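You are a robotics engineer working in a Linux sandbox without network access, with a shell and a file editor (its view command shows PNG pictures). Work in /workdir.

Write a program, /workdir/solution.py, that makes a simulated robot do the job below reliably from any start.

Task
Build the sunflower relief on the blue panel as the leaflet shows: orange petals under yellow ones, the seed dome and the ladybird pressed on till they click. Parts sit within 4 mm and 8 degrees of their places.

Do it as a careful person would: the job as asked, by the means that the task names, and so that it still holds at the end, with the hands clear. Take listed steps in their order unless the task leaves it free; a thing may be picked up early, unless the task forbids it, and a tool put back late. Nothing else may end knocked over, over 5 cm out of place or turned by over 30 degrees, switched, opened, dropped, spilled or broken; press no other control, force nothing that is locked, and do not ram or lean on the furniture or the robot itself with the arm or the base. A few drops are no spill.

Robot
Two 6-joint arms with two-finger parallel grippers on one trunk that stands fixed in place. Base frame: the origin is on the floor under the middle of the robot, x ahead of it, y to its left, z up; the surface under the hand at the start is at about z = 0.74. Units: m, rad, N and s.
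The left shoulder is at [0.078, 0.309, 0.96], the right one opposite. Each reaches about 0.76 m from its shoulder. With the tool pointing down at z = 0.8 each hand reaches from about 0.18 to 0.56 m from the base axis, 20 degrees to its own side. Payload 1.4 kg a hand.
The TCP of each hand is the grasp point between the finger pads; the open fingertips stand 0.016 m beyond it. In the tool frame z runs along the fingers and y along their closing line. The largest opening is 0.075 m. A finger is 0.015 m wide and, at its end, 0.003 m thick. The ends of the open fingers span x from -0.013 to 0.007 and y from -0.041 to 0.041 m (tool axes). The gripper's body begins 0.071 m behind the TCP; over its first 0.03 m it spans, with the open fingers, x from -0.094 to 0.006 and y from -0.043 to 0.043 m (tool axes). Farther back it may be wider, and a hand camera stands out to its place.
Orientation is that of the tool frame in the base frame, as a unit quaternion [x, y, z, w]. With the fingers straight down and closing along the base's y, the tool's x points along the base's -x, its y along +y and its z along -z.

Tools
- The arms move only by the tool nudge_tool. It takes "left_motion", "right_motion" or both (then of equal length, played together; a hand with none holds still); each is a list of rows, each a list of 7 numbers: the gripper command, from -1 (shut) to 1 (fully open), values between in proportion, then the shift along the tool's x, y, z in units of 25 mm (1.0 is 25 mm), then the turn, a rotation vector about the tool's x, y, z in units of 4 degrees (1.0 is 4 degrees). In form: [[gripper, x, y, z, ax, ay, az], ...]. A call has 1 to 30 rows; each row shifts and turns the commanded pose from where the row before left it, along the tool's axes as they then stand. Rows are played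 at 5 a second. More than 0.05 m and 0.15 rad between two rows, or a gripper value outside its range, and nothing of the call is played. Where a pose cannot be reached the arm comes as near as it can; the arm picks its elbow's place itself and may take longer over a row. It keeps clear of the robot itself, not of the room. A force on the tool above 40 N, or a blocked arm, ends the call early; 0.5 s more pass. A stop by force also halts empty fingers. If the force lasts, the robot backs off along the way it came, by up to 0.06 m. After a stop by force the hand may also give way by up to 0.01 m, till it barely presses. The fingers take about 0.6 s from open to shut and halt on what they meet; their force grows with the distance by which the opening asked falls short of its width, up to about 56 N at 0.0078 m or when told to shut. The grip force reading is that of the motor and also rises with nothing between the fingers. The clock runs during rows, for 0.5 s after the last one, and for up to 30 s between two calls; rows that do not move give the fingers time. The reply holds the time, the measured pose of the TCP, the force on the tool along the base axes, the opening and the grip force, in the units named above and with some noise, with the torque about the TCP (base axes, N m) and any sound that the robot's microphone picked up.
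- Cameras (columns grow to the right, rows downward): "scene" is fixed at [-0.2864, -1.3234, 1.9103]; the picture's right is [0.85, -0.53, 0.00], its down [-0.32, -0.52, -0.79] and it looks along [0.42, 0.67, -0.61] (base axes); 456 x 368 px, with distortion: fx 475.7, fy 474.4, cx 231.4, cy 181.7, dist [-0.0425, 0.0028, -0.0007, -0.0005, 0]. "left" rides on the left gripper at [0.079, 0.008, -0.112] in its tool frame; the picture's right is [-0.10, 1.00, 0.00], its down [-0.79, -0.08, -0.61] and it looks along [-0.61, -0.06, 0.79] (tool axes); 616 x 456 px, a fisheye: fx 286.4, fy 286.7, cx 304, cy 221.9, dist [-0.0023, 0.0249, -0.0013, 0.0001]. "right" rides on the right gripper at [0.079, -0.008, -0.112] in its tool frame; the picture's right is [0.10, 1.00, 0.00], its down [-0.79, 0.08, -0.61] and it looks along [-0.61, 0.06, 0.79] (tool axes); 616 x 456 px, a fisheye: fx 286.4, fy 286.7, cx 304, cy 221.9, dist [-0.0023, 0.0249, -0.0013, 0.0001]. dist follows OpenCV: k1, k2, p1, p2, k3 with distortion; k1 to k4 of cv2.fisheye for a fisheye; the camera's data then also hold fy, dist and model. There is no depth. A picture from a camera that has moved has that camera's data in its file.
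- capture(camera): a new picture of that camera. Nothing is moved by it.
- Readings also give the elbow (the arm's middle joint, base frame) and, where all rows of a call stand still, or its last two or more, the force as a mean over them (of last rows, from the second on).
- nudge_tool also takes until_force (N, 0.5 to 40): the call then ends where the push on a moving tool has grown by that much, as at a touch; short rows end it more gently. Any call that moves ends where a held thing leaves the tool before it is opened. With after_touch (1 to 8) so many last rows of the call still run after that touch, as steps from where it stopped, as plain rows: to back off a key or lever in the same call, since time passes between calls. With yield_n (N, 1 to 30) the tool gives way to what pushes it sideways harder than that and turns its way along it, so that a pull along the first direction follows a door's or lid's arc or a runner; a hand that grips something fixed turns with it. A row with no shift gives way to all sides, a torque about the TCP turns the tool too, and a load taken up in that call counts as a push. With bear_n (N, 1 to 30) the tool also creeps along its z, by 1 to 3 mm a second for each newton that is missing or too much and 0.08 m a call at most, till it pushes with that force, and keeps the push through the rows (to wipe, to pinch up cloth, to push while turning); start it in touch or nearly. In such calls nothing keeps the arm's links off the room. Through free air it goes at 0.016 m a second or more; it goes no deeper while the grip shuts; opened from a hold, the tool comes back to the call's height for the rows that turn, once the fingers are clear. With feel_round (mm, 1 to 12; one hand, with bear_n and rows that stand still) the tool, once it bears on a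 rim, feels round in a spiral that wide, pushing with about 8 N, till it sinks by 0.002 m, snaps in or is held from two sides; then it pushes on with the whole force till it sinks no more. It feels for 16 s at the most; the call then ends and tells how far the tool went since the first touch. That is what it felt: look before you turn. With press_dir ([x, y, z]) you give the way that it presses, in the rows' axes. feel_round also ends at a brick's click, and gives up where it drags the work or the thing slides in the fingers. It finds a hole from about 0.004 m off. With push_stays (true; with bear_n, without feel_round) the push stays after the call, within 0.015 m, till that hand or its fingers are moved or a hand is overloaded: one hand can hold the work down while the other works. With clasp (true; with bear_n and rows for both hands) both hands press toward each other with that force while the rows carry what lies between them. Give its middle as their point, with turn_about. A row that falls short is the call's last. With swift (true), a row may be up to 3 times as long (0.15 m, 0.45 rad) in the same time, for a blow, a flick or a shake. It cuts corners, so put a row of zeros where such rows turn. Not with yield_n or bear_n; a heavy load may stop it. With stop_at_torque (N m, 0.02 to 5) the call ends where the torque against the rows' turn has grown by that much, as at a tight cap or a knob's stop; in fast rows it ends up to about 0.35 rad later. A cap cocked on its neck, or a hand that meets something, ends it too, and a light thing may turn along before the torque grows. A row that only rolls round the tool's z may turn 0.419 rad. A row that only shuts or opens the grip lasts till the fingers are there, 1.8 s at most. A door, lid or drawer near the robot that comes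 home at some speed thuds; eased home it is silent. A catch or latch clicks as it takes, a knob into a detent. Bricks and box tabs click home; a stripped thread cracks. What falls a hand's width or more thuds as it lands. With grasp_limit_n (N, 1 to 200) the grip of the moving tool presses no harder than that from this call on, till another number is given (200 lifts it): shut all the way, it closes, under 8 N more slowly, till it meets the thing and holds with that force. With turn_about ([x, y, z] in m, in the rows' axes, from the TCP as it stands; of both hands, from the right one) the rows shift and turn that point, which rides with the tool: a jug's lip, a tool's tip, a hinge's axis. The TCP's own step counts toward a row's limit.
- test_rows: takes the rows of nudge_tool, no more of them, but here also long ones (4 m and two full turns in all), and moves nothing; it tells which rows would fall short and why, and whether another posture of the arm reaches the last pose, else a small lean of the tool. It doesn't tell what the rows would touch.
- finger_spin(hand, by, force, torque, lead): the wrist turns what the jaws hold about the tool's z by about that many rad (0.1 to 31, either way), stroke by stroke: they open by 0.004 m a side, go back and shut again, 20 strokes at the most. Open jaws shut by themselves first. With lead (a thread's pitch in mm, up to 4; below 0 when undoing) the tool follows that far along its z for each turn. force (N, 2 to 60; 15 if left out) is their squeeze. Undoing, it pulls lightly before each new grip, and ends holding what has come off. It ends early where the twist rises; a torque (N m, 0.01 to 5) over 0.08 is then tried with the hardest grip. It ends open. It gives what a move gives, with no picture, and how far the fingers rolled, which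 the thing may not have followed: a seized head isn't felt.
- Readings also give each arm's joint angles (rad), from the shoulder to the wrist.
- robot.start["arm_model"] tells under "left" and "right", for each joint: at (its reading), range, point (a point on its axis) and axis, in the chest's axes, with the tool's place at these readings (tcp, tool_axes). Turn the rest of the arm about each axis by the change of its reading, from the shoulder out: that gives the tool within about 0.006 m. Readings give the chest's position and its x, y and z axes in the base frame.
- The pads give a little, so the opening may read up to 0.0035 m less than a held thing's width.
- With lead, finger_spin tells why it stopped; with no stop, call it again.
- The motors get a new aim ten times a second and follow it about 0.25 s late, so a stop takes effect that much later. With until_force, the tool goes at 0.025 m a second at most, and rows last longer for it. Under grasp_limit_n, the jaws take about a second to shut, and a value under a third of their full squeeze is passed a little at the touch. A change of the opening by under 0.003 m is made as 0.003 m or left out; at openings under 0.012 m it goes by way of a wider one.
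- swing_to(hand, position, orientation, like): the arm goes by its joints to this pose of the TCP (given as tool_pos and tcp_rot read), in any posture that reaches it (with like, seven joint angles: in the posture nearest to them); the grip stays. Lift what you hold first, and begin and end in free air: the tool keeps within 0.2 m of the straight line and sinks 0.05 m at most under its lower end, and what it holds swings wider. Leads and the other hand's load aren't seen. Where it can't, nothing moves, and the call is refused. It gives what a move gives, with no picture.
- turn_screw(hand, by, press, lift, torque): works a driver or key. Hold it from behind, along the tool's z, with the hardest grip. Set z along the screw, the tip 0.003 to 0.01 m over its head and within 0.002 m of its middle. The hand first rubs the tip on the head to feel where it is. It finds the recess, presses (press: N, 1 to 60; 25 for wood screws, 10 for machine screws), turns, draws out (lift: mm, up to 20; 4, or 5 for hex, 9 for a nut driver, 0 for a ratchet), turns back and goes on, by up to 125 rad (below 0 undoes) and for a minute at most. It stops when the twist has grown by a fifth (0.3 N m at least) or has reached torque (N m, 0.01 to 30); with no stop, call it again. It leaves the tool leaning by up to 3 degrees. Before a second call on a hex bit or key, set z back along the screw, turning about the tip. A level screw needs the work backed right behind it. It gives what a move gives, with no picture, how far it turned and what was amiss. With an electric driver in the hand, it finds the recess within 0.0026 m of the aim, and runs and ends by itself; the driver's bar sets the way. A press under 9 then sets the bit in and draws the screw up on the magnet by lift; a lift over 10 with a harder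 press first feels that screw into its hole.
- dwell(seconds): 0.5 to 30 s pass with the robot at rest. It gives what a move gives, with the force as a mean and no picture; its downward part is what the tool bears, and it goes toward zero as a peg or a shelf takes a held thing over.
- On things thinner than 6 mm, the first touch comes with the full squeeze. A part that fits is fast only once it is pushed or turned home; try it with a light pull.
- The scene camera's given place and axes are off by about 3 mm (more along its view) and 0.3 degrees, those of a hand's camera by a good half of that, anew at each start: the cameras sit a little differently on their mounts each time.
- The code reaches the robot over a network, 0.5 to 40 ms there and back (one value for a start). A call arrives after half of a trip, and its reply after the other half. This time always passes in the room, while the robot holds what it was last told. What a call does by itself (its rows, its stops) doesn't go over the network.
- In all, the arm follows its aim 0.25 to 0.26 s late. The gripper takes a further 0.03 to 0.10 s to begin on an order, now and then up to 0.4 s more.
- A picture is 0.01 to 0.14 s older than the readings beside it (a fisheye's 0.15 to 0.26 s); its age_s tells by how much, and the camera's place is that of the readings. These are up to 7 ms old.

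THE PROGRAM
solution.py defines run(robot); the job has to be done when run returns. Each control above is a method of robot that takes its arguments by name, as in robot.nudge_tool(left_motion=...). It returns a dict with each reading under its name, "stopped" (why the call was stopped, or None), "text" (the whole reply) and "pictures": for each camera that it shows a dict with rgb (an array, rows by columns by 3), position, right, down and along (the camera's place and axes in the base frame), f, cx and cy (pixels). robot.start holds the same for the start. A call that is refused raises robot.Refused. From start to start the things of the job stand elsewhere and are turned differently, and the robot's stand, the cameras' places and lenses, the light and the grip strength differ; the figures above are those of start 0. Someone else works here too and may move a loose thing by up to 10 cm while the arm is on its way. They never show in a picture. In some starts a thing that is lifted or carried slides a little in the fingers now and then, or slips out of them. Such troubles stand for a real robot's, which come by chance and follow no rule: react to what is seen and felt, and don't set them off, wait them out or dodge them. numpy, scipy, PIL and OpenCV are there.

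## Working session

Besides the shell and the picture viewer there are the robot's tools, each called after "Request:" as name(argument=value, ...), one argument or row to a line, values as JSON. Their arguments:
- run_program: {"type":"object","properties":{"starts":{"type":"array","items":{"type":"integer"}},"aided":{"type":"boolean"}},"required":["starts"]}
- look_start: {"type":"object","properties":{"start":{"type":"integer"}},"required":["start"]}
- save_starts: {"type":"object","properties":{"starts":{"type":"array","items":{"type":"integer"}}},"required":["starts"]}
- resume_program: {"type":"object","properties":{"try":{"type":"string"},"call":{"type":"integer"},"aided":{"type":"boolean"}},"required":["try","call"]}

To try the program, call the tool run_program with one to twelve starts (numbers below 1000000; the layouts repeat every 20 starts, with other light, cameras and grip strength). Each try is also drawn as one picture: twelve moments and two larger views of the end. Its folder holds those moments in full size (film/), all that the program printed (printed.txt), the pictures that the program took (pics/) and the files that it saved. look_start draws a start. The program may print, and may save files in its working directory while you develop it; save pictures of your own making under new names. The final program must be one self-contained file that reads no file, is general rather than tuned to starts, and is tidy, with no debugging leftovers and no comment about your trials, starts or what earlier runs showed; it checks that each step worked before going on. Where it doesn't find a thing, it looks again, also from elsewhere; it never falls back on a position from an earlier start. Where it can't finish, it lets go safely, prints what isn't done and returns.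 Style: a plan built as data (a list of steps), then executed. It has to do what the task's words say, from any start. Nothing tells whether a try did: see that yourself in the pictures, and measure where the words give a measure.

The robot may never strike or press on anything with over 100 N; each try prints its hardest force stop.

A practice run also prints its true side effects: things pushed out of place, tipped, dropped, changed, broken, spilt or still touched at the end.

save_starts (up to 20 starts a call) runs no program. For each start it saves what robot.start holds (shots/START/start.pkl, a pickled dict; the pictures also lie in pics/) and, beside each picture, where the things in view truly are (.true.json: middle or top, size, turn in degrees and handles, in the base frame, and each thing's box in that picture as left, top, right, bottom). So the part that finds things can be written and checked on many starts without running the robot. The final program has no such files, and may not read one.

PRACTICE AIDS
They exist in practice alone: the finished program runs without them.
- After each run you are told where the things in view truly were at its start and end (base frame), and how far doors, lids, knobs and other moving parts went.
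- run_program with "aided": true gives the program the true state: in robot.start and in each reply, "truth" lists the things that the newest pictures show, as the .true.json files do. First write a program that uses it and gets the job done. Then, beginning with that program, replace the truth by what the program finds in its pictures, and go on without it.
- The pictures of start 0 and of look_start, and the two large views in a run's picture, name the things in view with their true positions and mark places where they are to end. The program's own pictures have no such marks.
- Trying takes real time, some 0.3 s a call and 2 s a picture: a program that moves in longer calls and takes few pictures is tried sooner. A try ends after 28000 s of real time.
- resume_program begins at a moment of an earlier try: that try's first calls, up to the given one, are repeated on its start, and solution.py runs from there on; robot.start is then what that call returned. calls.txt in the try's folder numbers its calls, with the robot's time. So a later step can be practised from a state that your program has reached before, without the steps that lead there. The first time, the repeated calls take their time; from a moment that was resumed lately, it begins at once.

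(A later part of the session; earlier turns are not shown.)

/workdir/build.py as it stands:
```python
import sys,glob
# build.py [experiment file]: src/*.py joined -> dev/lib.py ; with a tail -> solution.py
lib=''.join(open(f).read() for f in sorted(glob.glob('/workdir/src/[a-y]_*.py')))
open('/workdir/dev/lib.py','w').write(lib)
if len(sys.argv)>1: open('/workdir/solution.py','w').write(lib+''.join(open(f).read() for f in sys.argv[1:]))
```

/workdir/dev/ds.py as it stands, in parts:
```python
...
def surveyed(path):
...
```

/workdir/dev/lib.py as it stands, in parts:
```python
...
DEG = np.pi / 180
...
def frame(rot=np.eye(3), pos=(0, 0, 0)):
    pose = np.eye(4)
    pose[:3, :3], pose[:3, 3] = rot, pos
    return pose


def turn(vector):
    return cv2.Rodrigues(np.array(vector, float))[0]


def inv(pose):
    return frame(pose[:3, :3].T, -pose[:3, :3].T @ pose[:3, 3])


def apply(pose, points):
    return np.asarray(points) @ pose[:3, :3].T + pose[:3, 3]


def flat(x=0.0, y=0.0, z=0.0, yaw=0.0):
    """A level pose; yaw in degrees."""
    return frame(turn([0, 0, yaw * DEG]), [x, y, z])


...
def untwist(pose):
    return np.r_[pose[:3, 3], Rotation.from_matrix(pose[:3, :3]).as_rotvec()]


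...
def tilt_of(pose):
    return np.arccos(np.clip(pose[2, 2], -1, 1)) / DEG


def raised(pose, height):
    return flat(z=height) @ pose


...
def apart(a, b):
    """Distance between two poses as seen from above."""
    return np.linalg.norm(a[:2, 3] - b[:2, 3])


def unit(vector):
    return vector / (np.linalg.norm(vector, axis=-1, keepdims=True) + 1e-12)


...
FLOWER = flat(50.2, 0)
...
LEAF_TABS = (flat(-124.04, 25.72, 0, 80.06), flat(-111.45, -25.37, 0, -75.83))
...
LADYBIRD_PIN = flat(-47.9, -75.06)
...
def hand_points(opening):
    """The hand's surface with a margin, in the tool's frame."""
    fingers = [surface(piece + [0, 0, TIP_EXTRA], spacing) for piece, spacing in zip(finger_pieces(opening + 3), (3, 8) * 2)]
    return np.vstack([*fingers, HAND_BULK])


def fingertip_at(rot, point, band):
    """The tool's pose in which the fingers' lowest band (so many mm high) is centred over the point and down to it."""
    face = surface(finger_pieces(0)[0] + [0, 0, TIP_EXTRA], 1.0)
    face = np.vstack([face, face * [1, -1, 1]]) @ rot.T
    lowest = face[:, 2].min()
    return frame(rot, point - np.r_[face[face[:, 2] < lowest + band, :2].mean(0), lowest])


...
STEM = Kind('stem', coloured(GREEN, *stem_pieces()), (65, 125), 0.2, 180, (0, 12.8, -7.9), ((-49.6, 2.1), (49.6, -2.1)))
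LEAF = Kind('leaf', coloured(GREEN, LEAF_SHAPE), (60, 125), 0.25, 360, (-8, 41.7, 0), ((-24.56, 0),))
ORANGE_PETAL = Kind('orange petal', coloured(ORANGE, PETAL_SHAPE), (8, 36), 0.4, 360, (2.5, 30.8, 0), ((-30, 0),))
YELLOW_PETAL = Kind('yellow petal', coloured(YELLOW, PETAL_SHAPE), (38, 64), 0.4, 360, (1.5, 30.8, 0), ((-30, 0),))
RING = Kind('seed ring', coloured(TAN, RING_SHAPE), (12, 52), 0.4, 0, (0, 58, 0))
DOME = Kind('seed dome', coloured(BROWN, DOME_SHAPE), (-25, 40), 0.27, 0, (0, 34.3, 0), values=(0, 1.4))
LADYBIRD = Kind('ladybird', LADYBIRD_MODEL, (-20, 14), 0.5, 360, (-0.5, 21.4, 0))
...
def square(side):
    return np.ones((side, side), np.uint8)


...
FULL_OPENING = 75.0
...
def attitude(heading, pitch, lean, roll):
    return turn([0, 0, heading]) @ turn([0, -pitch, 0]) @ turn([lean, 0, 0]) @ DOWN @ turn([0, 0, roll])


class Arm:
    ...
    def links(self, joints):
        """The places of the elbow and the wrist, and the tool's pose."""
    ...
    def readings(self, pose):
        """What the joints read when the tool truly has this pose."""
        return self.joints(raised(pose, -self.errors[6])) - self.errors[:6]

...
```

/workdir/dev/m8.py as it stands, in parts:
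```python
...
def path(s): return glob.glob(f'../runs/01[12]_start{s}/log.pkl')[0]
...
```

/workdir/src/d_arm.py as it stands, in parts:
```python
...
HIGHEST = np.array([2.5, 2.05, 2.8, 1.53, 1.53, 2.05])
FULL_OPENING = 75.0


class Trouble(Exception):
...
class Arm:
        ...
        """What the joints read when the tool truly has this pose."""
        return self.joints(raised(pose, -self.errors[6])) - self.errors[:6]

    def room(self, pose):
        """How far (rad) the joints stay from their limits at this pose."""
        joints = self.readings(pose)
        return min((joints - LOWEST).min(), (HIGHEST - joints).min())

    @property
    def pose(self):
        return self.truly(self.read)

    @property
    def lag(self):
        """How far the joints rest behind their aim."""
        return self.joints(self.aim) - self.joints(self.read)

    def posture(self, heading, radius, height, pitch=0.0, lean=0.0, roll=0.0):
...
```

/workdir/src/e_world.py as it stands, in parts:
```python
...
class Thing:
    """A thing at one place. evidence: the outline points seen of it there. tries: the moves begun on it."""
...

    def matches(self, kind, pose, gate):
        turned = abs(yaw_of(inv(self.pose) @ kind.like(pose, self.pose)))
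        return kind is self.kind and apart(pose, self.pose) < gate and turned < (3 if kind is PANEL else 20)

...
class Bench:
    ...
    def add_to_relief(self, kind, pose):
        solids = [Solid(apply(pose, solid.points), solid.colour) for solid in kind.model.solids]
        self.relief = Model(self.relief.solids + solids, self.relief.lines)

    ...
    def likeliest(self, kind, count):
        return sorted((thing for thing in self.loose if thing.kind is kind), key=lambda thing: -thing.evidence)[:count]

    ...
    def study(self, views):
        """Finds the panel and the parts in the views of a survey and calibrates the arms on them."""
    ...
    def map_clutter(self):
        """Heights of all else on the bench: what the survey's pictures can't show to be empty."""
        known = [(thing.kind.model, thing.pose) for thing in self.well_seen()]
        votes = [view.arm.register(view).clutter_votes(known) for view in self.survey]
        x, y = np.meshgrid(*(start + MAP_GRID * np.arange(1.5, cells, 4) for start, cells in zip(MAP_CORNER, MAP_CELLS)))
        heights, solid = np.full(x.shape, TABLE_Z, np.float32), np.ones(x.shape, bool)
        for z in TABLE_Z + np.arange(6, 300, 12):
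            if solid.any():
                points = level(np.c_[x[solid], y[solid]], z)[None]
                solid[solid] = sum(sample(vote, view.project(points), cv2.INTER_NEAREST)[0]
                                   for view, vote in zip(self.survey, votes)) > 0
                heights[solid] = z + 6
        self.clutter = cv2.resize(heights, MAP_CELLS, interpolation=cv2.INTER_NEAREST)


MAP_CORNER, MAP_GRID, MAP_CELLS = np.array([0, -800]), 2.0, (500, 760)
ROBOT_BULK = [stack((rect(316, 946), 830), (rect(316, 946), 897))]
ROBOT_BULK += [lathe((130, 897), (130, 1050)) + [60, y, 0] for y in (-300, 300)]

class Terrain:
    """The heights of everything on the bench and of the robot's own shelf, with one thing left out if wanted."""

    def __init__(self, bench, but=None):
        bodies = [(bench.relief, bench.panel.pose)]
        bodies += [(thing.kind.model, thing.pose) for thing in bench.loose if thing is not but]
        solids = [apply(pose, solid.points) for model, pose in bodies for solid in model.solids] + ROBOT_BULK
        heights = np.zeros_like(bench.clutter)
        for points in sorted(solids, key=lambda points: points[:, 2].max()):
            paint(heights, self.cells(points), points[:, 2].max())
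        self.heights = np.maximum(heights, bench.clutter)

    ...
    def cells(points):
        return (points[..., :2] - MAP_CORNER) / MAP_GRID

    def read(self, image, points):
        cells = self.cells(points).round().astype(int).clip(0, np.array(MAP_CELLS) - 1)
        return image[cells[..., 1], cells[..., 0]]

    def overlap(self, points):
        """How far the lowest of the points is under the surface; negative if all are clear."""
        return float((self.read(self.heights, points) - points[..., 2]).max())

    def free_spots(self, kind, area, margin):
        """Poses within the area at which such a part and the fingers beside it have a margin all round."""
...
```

```bash
cd /workdir && cat > src/f_plan.py <<'E'


# ---------------------------------------------------------------- choosing moves and routes

# A way for an arm to hold a part at a pose. grip: the tool's pose in the part's frame. seat: where it is seated, if so.
Hold = namedtuple('Hold', 'cost arm grip pose opening seat', defaults=[None])
# action: the builder's method that takes the thing from one hold to the other. way: the number of the arm and the grip.
Move = namedtuple('Move', 'cost action thing way take leave')

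GAPS = (8, 6, 4, 2.5)  # between a part and each open finger, the more the better


def cheapest(options):
    return min(options, key=lambda option: option.cost)


def dearer(option, extra):
    return option._replace(cost=option.cost + extra)


def strain(arm, tool):
    """How awkward a pose of the tool is for the joints; infinite if they can't take it and rise from it."""
    above = raised(tool, 30)
    room = min(arm.room(tool), arm.room(above))
    if room < 0.05:
        return np.inf
    joints = arm.readings(above)
    return 2 * max(0, 0.25 - room) + max(0, 0.8 - joints[2]) + 0.05 * abs(joints[5]) + (180 - tilt_of(tool)) / 150


def hold(arm, grip, pose, terrain, width, gaps=GAPS[-1:]):
    """The hold with the widest of the gaps that there is room for, and its cost."""
    tool = pose @ grip
    cost = strain(arm, tool)
    for gap in gaps if cost < np.inf else ():
        opening = min(width + 2 * gap, FULL_OPENING)
        depth = terrain.overlap(apply(tool, hand_points(opening)))
        if depth < 2.5:
            return Hold(cost + 0.3 * (gaps[0] / gap - 1), arm, grip, pose, opening)
        if depth < 15 and gap == gaps[-1]:
            return Hold(cost + 4 + depth / 5, arm, grip, pose, opening)
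    return Hold(np.inf, arm, grip, pose, 0)


def outward(arm, pose):
    return np.r_[unit(pose[:2, 3] - arm.root[:2]), 0]


class Planner:
    """Chooses the next move toward filling these seats: straight in, by way of a free spot, or a drag into reach."""

    def __init__(self, bench, kind, seats):
        self.bench, self.kind, self.seats, self.terrain = bench, kind, seats, Terrain(bench)

    def holds(self, pose, terrain, gaps=GAPS):
        """For each arm and grip, the best hold of the part at this pose."""
        return [cheapest(hold(arm, grip, pose @ turned, terrain, self.kind.width, gaps) for turned in self.kind.turns)
                for arm, grip in product(self.bench.arms, self.kind.grips)]

    def seatings(self):
        options = [[dearer(option, seat.reluctance(way))._replace(seat=seat)
                    for way, option in enumerate(self.holds(self.bench.panel.pose @ seat.pose, self.terrain, GAPS[-1:]))]
                   for seat in self.seats]
        return [cheapest(same_way) for same_way in zip(*options)]

    def spots(self):
        """A sample of the poses at which a part can be laid down."""
        for margin in (20, 12, 6):
            spots = list(self.terrain.free_spots(self.kind, self.bench.kit_area, margin))
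            picked = np.random.default_rng(0).permutation(len(spots))[:200 // len(self.kind.turns)]
            yield from (spots[i] for i in picked)
            if len(spots) > 40:
                return

    def relayings(self, seatings):
        """For each arm and grip, the best spot to lay the part down at, counting its way on to a seat."""
        options = [[dearer(option, np.inf) for option in seatings]]
        for spot in self.spots():
            holds = self.holds(spot, self.terrain)
            onward = min(take.cost + leave.cost for take, leave in zip(holds, seatings))
            options.append([dearer(option, 1 + onward) for option in holds])
        return [cheapest(same_way) for same_way in zip(*options)]

    def touches(self, thing, terrain):
        """Holds with shut fingers, pressing on the part or raking it from behind, and the ways they can pull it."""
        kind, compass = self.kind, [flat(yaw=yaw)[:3, 0] for yaw in range(0, 360, 30)]
        for arm, along in product(self.bench.arms, np.linspace(-0.7, 0.7, 5) * kind.radius):
            out = outward(arm, thing.pose)
            heading, point = np.arctan2(out[1], out[0]), apply(thing.pose, [along, 0, 0])
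            body = (apply(thing.pose, kind.points) - point) @ turn([0, 0, heading])
            behind = point + out * (body[abs(body[:, 1]) < 6, 0].max(initial=0) + 8) + [0, 0, 3]
            on_top = point + [0, 0, kind.height]
            styles = [(pitch, 0, on_top, 0, compass) for pitch in (0, 20, 35, 45, 50) if kind.height < 10]
            styles += [(pitch, roll, behind, 1, [-out]) for pitch, roll in product((45, 55), (-90, 90))]
            for pitch, roll, tip, cost, ways in styles:
                tool = fingertip_at(attitude(heading, pitch * DEG, 0, roll * DEG), tip, 1)
                yield dearer(hold(arm, inv(thing.pose) @ tool, thing.pose, terrain, 0, (0.1,)), cost + abs(along) / 20), ways

    def drag(self, thing, terrain):
        """The drag that leaves the thing easiest to take."""
        touches = [(dearer(touch, thing.reluctance(-1 - i)), -1 - i, ways)
                   for i, (touch, ways) in enumerate(self.touches(thing, terrain))]
        touch, way, directions = min(touches, key=lambda entry: entry[0].cost)
        underside, ends = self.kind.points[self.kind.points[:, 2] < 0.5], [dearer(touch, np.inf)]
        for direction in directions if touch.cost < np.inf else ():
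            bumps = 0
            for length in range(20, 181, 20):
                pose = flat(*(length * direction)) @ thing.pose
                end = hold(touch.arm, touch.grip, pose, terrain, 0, (0.1,))
                depth = terrain.overlap(apply(pose, underside * [1.1, 1.3, 1]))
                if end.cost > touch.cost + 3 or depth > 10:
                    break
                bumps += depth > 2
                distance = min(np.linalg.norm(pose[:2, 3] - arm.root[:2]) for arm in self.bench.arms)
                prospect = min(cheapest(self.holds(pose, terrain)).cost, 3 + max(0, distance - 540) / 25)
                ends.append(end._replace(cost=prospect + bumps + length / 500))
        end = cheapest(ends)
        return Move(2.5 + touch.cost + end.cost, 'drag', thing, way, touch, end)

    def next_move(self):
        """The best move, or None if there is no part at hand that can be moved."""
        terrains = {thing: Terrain(self.bench, but=thing) for thing in self.bench.likeliest(self.kind, len(self.seats))}
        takes = {thing: self.holds(thing.pose, terrain) for thing, terrain in terrains.items()}

        def carries(action, leaves):
            return [Move(take.cost + leave.cost + thing.reluctance(way), action, thing, way, take, leave)
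                    for thing in takes for way, (take, leave) in enumerate(zip(takes[thing], leaves))]

        if not takes:
            return None
        seatings = self.seatings()
        move = cheapest(carries('seat', seatings))
        if move.cost > 1.5:
            move = cheapest([move, *carries('relay', self.relayings(seatings))])
        if move.cost > 3.5:
            move = cheapest([move, *(self.drag(thing, terrain) for thing, terrain in terrains.items())])
        return move if move.cost < 20 else None

    def set_down(self, arm, grip):
        """The best hold near by at which to lay down a part that is held so."""
        options = [hold(arm, grip, spot @ turned, self.terrain, self.kind.width, GAPS)
                   for spot in self.spots() for turned in self.kind.turns]
        return cheapest([Hold(np.inf, arm, grip, None, 0)] + [dearer(option, apart(option.pose, arm.pose) / 300) for option in options])


def over(arm, pose, height, radius=np.inf):
    """The pose lifted till the TCP is that high, and drawn in to the radius or as far as the arm needs."""
    out, elbow = outward(arm, pose), min(0.5, arm.readings(pose)[2])
    beyond = max(0, (pose[:3, 3] - arm.root) @ out - radius)
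    lifted = flat(*(-beyond * out[:2]), max(0, height - pose[2, 3])) @ pose
    for _ in range(50):
        if arm.readings(lifted)[2] >= elbow:
            break
        lifted = flat(*(-3 * out)) @ lifted
    return lifted


def route(arm, terrain, goal, points):
    """Poses that take the tool, with these points riding on it, up, across and down to the goal."""
    start, ways, padded = arm.pose, [], cv2.dilate(terrain.heights, square(15))
    if np.linalg.norm(untwist(inv(start) @ goal) * [1, 1, 1, 100, 100, 100]) < 25:
        return [goal]

    def risk(pose):
        elbow, wrist, _ = arm.links(arm.joints(pose))
        body = np.vstack([apply(pose, points), np.linspace(elbow, wrist, 8) - [0, 0, 50]])
        return max(0, (terrain.read(padded, body) - body[:, 2]).max() + 20) + 500 * max(0, -arm.room(pose))

    for height, radius in product((825, 850, 900, 970), (np.inf, 430, 320)):
        way = [over(arm, start, height), over(arm, start, height, radius), over(arm, goal, height, radius), over(arm, goal, height)]
        way = way[::3] if radius == np.inf else way
        total = sum(risk(pose) for a, b in zip(way, way[1:]) for pose in arm.path(a, arm.joints(b), 15))
        ways.append((total + (height - 825) / 10 + (radius < np.inf) * 10, way))
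        if total == 0:
            break
    return [*min(ways, key=lambda entry: entry[0])[1], goal]
E
python - <<'E'
p='/workdir/src/e_world.py'; s=open(p).read()
s=s.replace('''    def matches(self, kind, pose, gate):''','''    def reluctance(self, way):
        """The cost of trying this thing again, most of all in the same way."""
        return self.tries[way] + 0.3 * sum(self.tries.values())

    def matches(self, kind, pose, gate):''')
open(p,'w').write(s)
E
python build.py; cd dev; cat > p1.py <<'E'
from m8 import *
SEATS=[(STEM,[flat(-83.08,0)]),(LEAF,[at@flat(24.56) for at in LEAF_TABS]),(ORANGE_PETAL,[FLOWER@flat(yaw=a)@flat(53) for a in range(30,360,60)]),
(YELLOW_PETAL,[FLOWER@flat(yaw=a)@flat(53,0,9.1) for a in range(0,360,60)]),(RING,[FLOWER@flat(z=17.2)]),(DOME,[FLOWER@flat(z=25.4)]),(LADYBIRD,[LADYBIRD_PIN])]
def mapimg(B):
    h=Terrain(B).heights; im=cv2.applyColorMap((np.sqrt((h-740).clip(0,250)/250)*255).astype(np.uint8),cv2.COLORMAP_JET)
    return im
for s in map(int,sys.argv[1:]):
    t=time.time(); robot,arms,B,views=surveyed(path(s)); B.study(views); B.map_clutter(); out=[]; im=mapimg(B)
    for kind,seats in SEATS:
        seats=[Thing(kind,p) for p in seats]; out.append('\n  '+kind.name[:6]+':')
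        for n in range(20):
            if not seats: break
            m=Planner(B,kind,seats).next_move()
            if m is None: out.append(f'NONE({len(B.likeliest(kind,9))})'); break
            tilt=round(180-tilt_of(m.take.grip))
            out.append(f'{m.action[0]}{m.take.arm.side[0].upper()}{tilt}[{m.take.cost:.1f}+{m.leave.cost:.1f}]')
            B.loose.remove(m.thing)
            if m.action=='seat': seats.remove(m.leave.seat); B.add_to_relief(kind,m.leave.seat.pose)
            else:
                th=Thing(kind,m.leave.pose); th.evidence=999; B.loose.append(th)
                c=lambda P:tuple(Terrain.cells(P[:3,3]).round().astype(int).tolist()); cv2.arrowedLine(im,c(m.take.pose),c(m.leave.pose),(255,255,255) if m.action=='relay' else (0,0,255),1,tipLength=.05)
                if m.action=='drag': out.append(f'{m.take.pose[:2,3].round()}>{m.leave.pose[:2,3].round()}')
    print(s,f'{time.time()-t:.0f}s',' '.join(out),flush=True)
    cv2.imwrite(f'/tmp/map{s}.png',np.transpose(im,(1,0,2))[::-1,::-1])
E
python p1.py 0 16
```

```text
0 30s 
  stem: sR10[0.1+0.1] 
  leaf: sR0[0.0+0.0] sR0[0.0+0.1] 
  orange: sR20[0.2+0.2] sL40[0.3+0.4] rL40[0.8+1.7] sR20[0.2+0.1] dL20[0.1+0.2] [554. 213.]>[534. 179.] rL10[0.1+1.5] sR20[0.1+0.3] dL50[0.3+0.4] [665.  26.]>[595. -14.] sR40[0.3+0.3] dL55[3.2+7.7] [752. 118.]>[694. 133.] dL50[0.3+4.6] [694. 133.]>[538.  43.] rL30[0.2+2.1] sR30[0.2+0.6] 
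  yellow: sR0[0.1+0.0] sR20[0.2+0.2] sR40[0.3+0.3] sR40[0.4+0.3] dL35[0.3+0.4] [644. 132.]>[524. 132.] rL10[0.1+1.2] sR0[0.0+0.1] NONE(2) 
  seed r: sR40[0.4+0.3] 
  seed d: sR20[0.1+0.1] 
  ladybi: dR45[1.4+1.1] [ 690. -379.]>[ 591. -367.] sR10[0.9+0.1]
16 18s 
  stem: sR20[0.1+0.2] 
  leaf: sR30[0.3+0.2] NONE(1) 
  orange: sR10[0.1+0.1] sR10[0.1+0.1] sR10[0.2+0.1] sR30[0.2+0.3] rR10[0.1+1.3] sR10[0.1+0.1] rL30[0.2+1.5] sR20[0.1+0.2] 
  yellow: sR0[0.0+0.0] sR10[0.1+0.1] sR20[0.5+0.2] rL30[0.2+1.3] sR0[0.0+0.0] rL30[0.3+1.3] sR0[0.0+0.1] NONE(1) 
  seed r: sR40[0.3+0.3] 
  seed d: sR0[0.0+0.0] 
  ladybi: rR20[0.2+1.4] sR10[0.1+0.1]
```

```bash
cd /workdir && sed -i 's/known = \[(thing.kind.model, thing.pose) for thing in self.well_seen()\]/known = [(thing.kind.model, thing.pose) for thing in {*self.well_seen(), *self.loose}]/' src/e_world.py && python build.py && cd dev && python -c "
import cv2,numpy as np
cv2.imwrite('../v/a.png',np.hstack([cv2.imread(f'/tmp/map{s}.png') for s in (0,16)]))"
```

```text
(no output)
```

View /workdir/v/a.png

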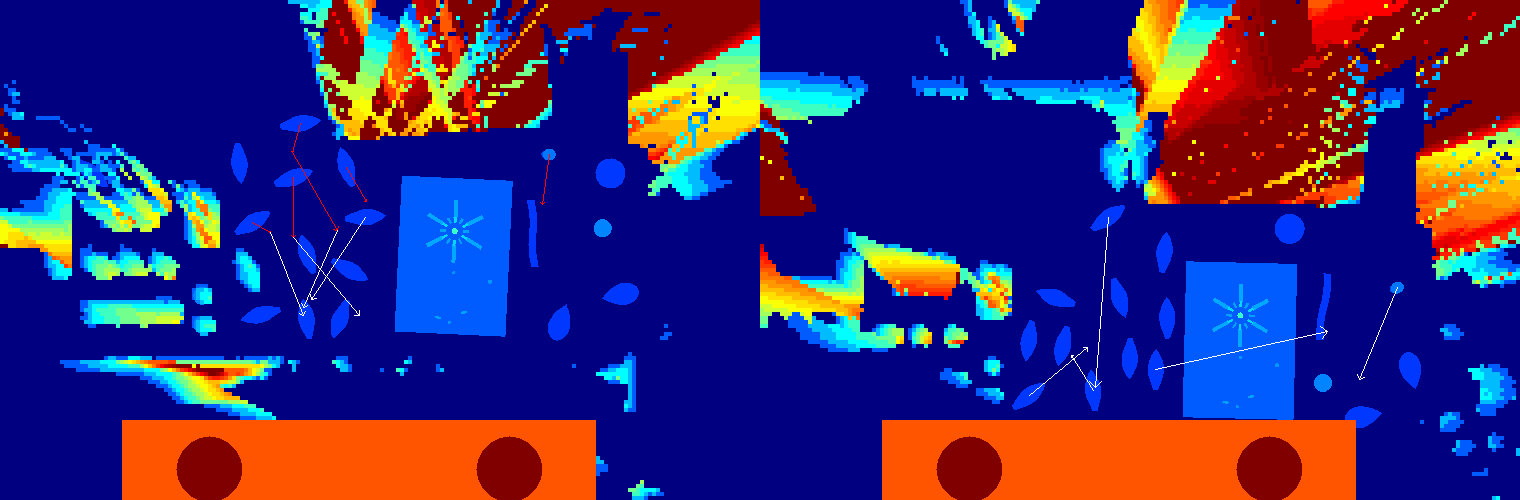

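```bash
cd /workdir && python - <<'E'
p='/workdir/src/e_world.py'; s=open(p).read()
a=s.index('ROBOT_BULK = '); b=s.index('\n\nclass Terrain')
s=s[:a]+s[b:]
s=s.replace(" + ROBOT_BULK","").replace("The heights of everything on the bench and of the robot's own shelf, with one thing left out if wanted.","The heights of everything on the bench, with one thing left out if wanted.")
open(p,'w').write(s)
p='/workdir/src/d_arm.py'; s=open(p).read()
s=s.replace('''    @property
    def pose(self):''','''    def intrusion(self, pose, points):
        """How far these points of the tool come within the margin that the arm keeps from the robot's own shelf."""
        x, y, z = apply(self.links(self.readings(pose))[2], points).T
        return np.min([SHELF[0] - x, SHELF[1] - abs(y), SHELF[2] - z], 0).max()

    @property
    def pose(self):''')
s=s.replace("FULL_OPENING = 75.0\n","FULL_OPENING = 75.0\nSHELF = (158, 473, 897)  # its front, sides and top\n")
open(p,'w').write(s)
p='/workdir/src/f_plan.py'; s=open(p).read()
a=s.index('def hold('); b=s.index('def outward')
s=s[:a]+'''def hold(arm, grip, pose, terrain, width, gaps=GAPS[-1:]):
    """The hold with the widest of the gaps that there is room for, and its cost."""
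    tool, options = pose @ grip, [Hold(np.inf, arm, grip, pose, 0)]
    cost = strain(arm, tool)
    for gap in gaps if cost < np.inf else ():
        opening = min(width + 2 * gap, FULL_OPENING)
        points = hand_points(opening)
        depth = max(terrain.overlap(apply(tool, points)) - 2.5, arm.intrusion(tool, points))
        if depth < 12:
            options.append(Hold(cost + 0.3 * (gaps[0] / gap - 1) + (depth > 0) * (4 + depth / 4), arm, grip, pose, opening))
        if depth <= 0:
            break
    return cheapest(options)


'''+s[b:]
s=s.replace("return max(0, (terrain.read(padded, body) - body[:, 2]).max() + 20) + 500 * max(0, -arm.room(pose))",
"lack = (terrain.read(padded, body) - body[:, 2]).max() + 20, arm.intrusion(pose, points), -500 * arm.room(pose)\n        return np.maximum(lack, 0).sum()")
open(p,'w').write(s)
E
python build.py; cd dev; (python p1.py 0 1 2 3 4 5 6 7 8 9 > /tmp/pa.txt &  python p1.py 10 11 12 13 14 15 16 17 18 19 > /tmp/pb.txt; wait); cat /tmp/pa.txt /tmp/pb.txt | tr -d '\n' | sed -E 's/([0-9]+ [0-9]+s )/\n\1/g; s/\[0\.[0-4]\+0\.[0-4]\]//g; s/  +/ /g'
```

```text
0 32s stem: sR10 leaf: sR0 sR0 orange: sR20 sL40 rL10[0.2+1.5] sR20 rL40[0.8+1.7] sR20 dL50 [665. 26.]>[595. -14.] sR30[0.9+0.6] dL55[3.2+7.7] [752. 118.]>[694. 133.] dL50[0.3+4.6] [694. 133.]>[554. 133.] rL20[0.3+1.5] sR20 yellow: sR0 sR20 sR40 sR40 sL40[0.3+0.5] dL35 [644. 132.]>[540. 192.] rL10[0.1+1.3] sR0 seed r: sR40 seed d: sR20 ladybi: dR45[1.4+5.3] [ 690. -379.]>[ 650. -374.] NONE(1)
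1 20s stem: sR0 leaf: sR0 sR20 orange: sR10 sR20 sL40 sR40[0.7+0.3] rL0[0.0+1.3] sR10 rL40[0.6+1.7] sR20 yellow: sR10 sR10 sR20 rL0[0.0+1.1] sR0 rL10[0.2+1.2] sR0 rL30[0.2+1.3] sR0 seed r: sR0 seed d: sR30 ladybi: dR55[1.4+0.1] [ 528. -455.]>[ 490. -442.] rR0[0.0+1.1] sR0
2 24s stem: sR20 leaf: sR0 sR0 orange: sR20 sL30 rL0[0.0+1.6] sR40 rL0[0.1+1.7] sL40[0.3+0.5] rL0[0.1+1.6] sR20 dL50 [715. 159.]>[575. 159.] rL20[0.2+1.9] sR40 yellow: sR0 sR20 sR40 rL0[0.0+1.1] sR0 rL10[0.1+1.3] sR0 rL10[0.1+1.5] sR20 seed r: sR0 seed d: sR0 ladybi: rR0[0.0+1.2] sR0
3 19s stem: sR0 leaf: sR0 sR0 orange: sR10 sL20 sR40[1.1+0.3] rL0[0.0+1.3] sR10 rL10[0.1+1.3] sR10 dL35[0.2+0.5] [617. 331.]>[667. 244.] rL40[0.3+1.7] sR10 yellow: sL20 sL40 sR30 rL0[0.0+1.3] sR10 rL0[0.0+1.1] sR0 NONE(0) seed r: sR0 seed d: sR40 ladybi: sR10[0.5+0.1]
4 33s stem: sR0 leaf: sR0 sR10 orange: sR10 sR40 rL0[0.1+1.5] sR30 rR20[0.2+1.7] sR30 dL35 [589. 130.]>[489. 130.] sR40[0.3+0.5] NONE(1) yellow: sR10 sR0 sR30 rL10[0.1+1.5] sR10 rL40[0.4+1.8] sR30 dL55[2.2+8.8] [748. 152.]>[729. 156.] NONE(4) seed r: sR30 seed d: sR20 ladybi: dR45[1.4+0.3] [ 631. -418.]>[ 533. -398.] sR0
5 24s stem: sR10 leaf: sR0 sR10 orange: sR20 sR20 sR20 rR10[0.1+1.3] sR10 rL20[0.1+1.5] sR20 dL20[0.8+0.2] [553. 201.]>[523. 149.] rL10[0.1+1.4] sR20 yellow: sR0 sR0 sR0 rL0[0.0+1.1] sR0 rL20[0.2+1.2] sR0 rL30[0.2+1.4] sR10 seed r: sR40 seed d: sR0 ladybi: sR0[0.5+0.0]
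6 20s stem: sR20 leaf: sR20 sR20 orange: sR20 sR30 sR40 sR40 rL20[0.2+1.5] sR10 rL20[0.3+1.5] sR20 yellow: sR0 sR20 sR20 sL30 sR30 dR35[1.6+0.1] [233. 257.]>[284. 227.] rL0[0.0+1.1] sR0 seed r: sR0 seed d: sR0 ladybi: sR30
7 20s stem: sR0 leaf: sR20 sR20 orange: sR10 sL20 sL40 rR20[0.2+1.2] sR0 rL20[0.2+1.5] sR20 dL35 [363. 331.]>[346. 321.] rL0[0.1+1.5] sR30 yellow: sR0 sR10 sL20 sL40 rL0[0.0+1.1] sR0 rL30[0.8+1.4] sR10 seed r: sR0 seed d: sR0 ladybi: sR20
8 17s stem: sR10 leaf: sR0 sR0 orange: sL30 sL40 sL40 rL10[0.1+1.4] sR20 rL20[0.2+1.5] sR20 rL20[0.2+1.6] sR30 yellow: sR0 sL20 sR20 sR30 sR40[0.7+0.3] dR50[1.0+0.1] [441. 276.]>[459. 266.] rL0[0.0+1.1] sR0 seed r: sR0 seed d: sR0 ladybi: sR20
9 26s stem: sR0 leaf: sR0 sR0 orange: sL20 sR20[0.5+0.1] sL40 rL10[0.1+1.4] sR20 dL45[0.3+0.6] [682. 181.]>[543. 101.] rL10[0.4+1.5] sR20 dL50[1.1+0.1] [410. 300.]>[410. 280.] rL0[0.0+1.7] sR40 yellow: sR0 sR10 sR30 rL0[0.0+1.1] sR0 rL10[0.1+1.2] sR0 rL10[0.1+1.4] sR20 seed r: sR0 seed d: sR30 ladybi: rR10[0.1+1.2] sR0
10 23s stem: sR10 leaf: sR10 sR10 orange: sR10 sR20 sL30 rL20[0.2+1.4] sR10 rL40[0.6+1.8] sR30 NONE(0) yellow: sR0 sR0 sR20 sR30 rR20[0.1+1.2] sR0 dR50[1.2+0.2] [521. 219.]>[481. 150.] rL0[0.0+1.1] sR0 seed r: sR0 seed d: sR0 ladybi: rR0[0.0+1.1] sR0
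11 24s stem: sR0 leaf: sR0 sR0 orange: sR10 sL30 sR30 sL40 rL10[0.1+1.4] sR20 rL20[0.3+1.5] sR20 yellow: sR0 sR40 sR40[0.6+0.3] sR20[1.0+0.2] dR50[0.6+0.1] [409. 288.]>[409. 268.] rL0[0.0+1.1] sR0 dL35 [663. 235.]>[524. 155.] rL10[0.1+1.2] sR0 seed r: sR20 seed d: sR0 ladybi: dR45[1.4+0.4] [ 682. -381.]>[ 523. -360.] sR0
12 17s stem: sR0 leaf: sR10 dR50[1.6+0.1] [ 373. -546.]>[ 353. -511.] sR0 orange: sR0 sR10 sR30 sR30 sR40 rR0[0.1+1.6] sR40 yellow: sR0 sR10 sR10 sR20 sR20 rL0[0.2+1.1] sR0 seed r: sR0 seed d: sR0 ladybi: rR40[0.3+1.4] sR0
13 31s stem: sR10 leaf: sR0 sR30 orange: sR10 sR20 sL40 rL0[0.0+1.3] sR20 rL10[0.1+1.4] sR20 rL30[0.2+1.6] sR20 yellow: sR0 sR10 sL30 sR30 dR20[1.5+0.2] [220. 191.]>[260. 191.] rL10[0.1+1.1] sR0 dL45[1.4+3.0] [567. 214.]>[548. 217.] NONE(1) seed r: sR10 seed d: sR0 ladybi: rR0[0.0+1.1] sR0
14 20s stem: sR0 leaf: sR0 sR0 orange: sR10 sR20 sR20 sR30 rR0[0.0+1.3] sR20 rL0[0.1+1.4] sR20 yellow: sR0 sR10 sR10 sR40 sR20[0.8+0.2] rL40[0.8+1.4] sR0 seed r: sR0 seed d: sR0 ladybi: dR45[1.4+0.3] [ 600. -510.]>[ 488. -466.] rR0[0.0+1.2] sR0
15 12s stem: sR0 leaf: sR0 sR0 orange: sL20 sL20 sL40 sR10[0.5+0.1] sL40[0.7+1.1] rL20[0.1+1.8] sR40 yellow: sL10 sR20 sL20 sL40 sL10[0.1+0.9] sL40[0.3+1.1] seed r: sR0 seed d: sR0 ladybi: sR0
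16 85s stem: sR20 leaf: sR10 rR30[7.1+6.5] dR20 [528. -32.]>[468. -32.] dR20 [468. -32.]>[451. -42.] dR20 [451. -42.]>[431. -42.] dR0 [431. -42.]>[421. -59.] dR0 [421. -59.]>[431. -42.] dR0 [431. -42.]>[421. -59.] dR0 [421. -59.]>[431. -42.] dR0 [431. -42.]>[421. -59.] dR0 [421. -59.]>[431. -42.] dR0 [431. -42.]>[421. -59.] dR0 [421. -59.]>[431. -42.] dR0 [431. -42.]>[421. -59.] dR0 [421. -59.]>[431. -42.] dR0 [431. -42.]>[421. -59.] dR0 [421. -59.]>[431. -42.] dR0 [431. -42.]>[421. -59.] dR0 [421. -59.]>[431. -42.] dR0 [431. -42.]>[421. -59.] orange: sR10 sR10 sR10 sR30 rR10[0.1+1.3] sR10 rL30[0.2+1.5] sR20 yellow: sR0 sR10 sR10[0.9+0.1] rL30[0.3+1.3] sR0 dL50[0.5+0.5] [670. 10.]>[590. 10.] sL40 rL30[4.4+1.3] sR0 seed r: sR40 seed d: sR0 ladybi: rR20[0.2+1.4] sR10
17 25s stem: dR35[0.2+0.5] [ 615. -374.]>[ 563. -404.] sR10[0.5+0.1] leaf: sR0 sR0 orange: sR30 sL40 rR10[0.2+1.3] sR10 rL30[0.2+1.8] sR30 dL20 [432. 241.]>[442. 224.] rL0[0.0+1.6] sR20 dL50[1.4+0.9] [725. 124.]>[569. 34.] sR40[0.5+0.3] yellow: sR20 sR20 sR40 sL40 rL10[0.1+1.6] sR10 dL50 [634. -9.]>[599. -29.] sR40 seed r: sR0 seed d: sR40 ladybi: rR0[0.0+1.2] sR0
18 17s stem: sR0 leaf: sR0 sR20 orange: sR20 sR20 sL30 sR40 rR10[0.1+1.1] sR0 rL10[0.1+1.4] sR20 yellow: sR0 sR10 sR20 sL30 rL0[0.0+1.1] sR0 dR50 [410. 242.]>[445. 222.] rL0[0.0+1.1] sR0 seed r: sR0 seed d: sR0 ladybi: sR30
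19 16s stem: sR10 leaf: sR0 sR30 orange: sR10 sR20 sR20 sR30 rR30[0.2+1.4] sR10 rR30[0.2+1.8] sL40 yellow: sR0 sR0 sR0 sR30 rL0[0.0+1.1] sR0 rL40[0.3+1.4] sR0 seed r: sR0 seed d: sR0 ladybi: rR10[0.1+1.2] sR0
```

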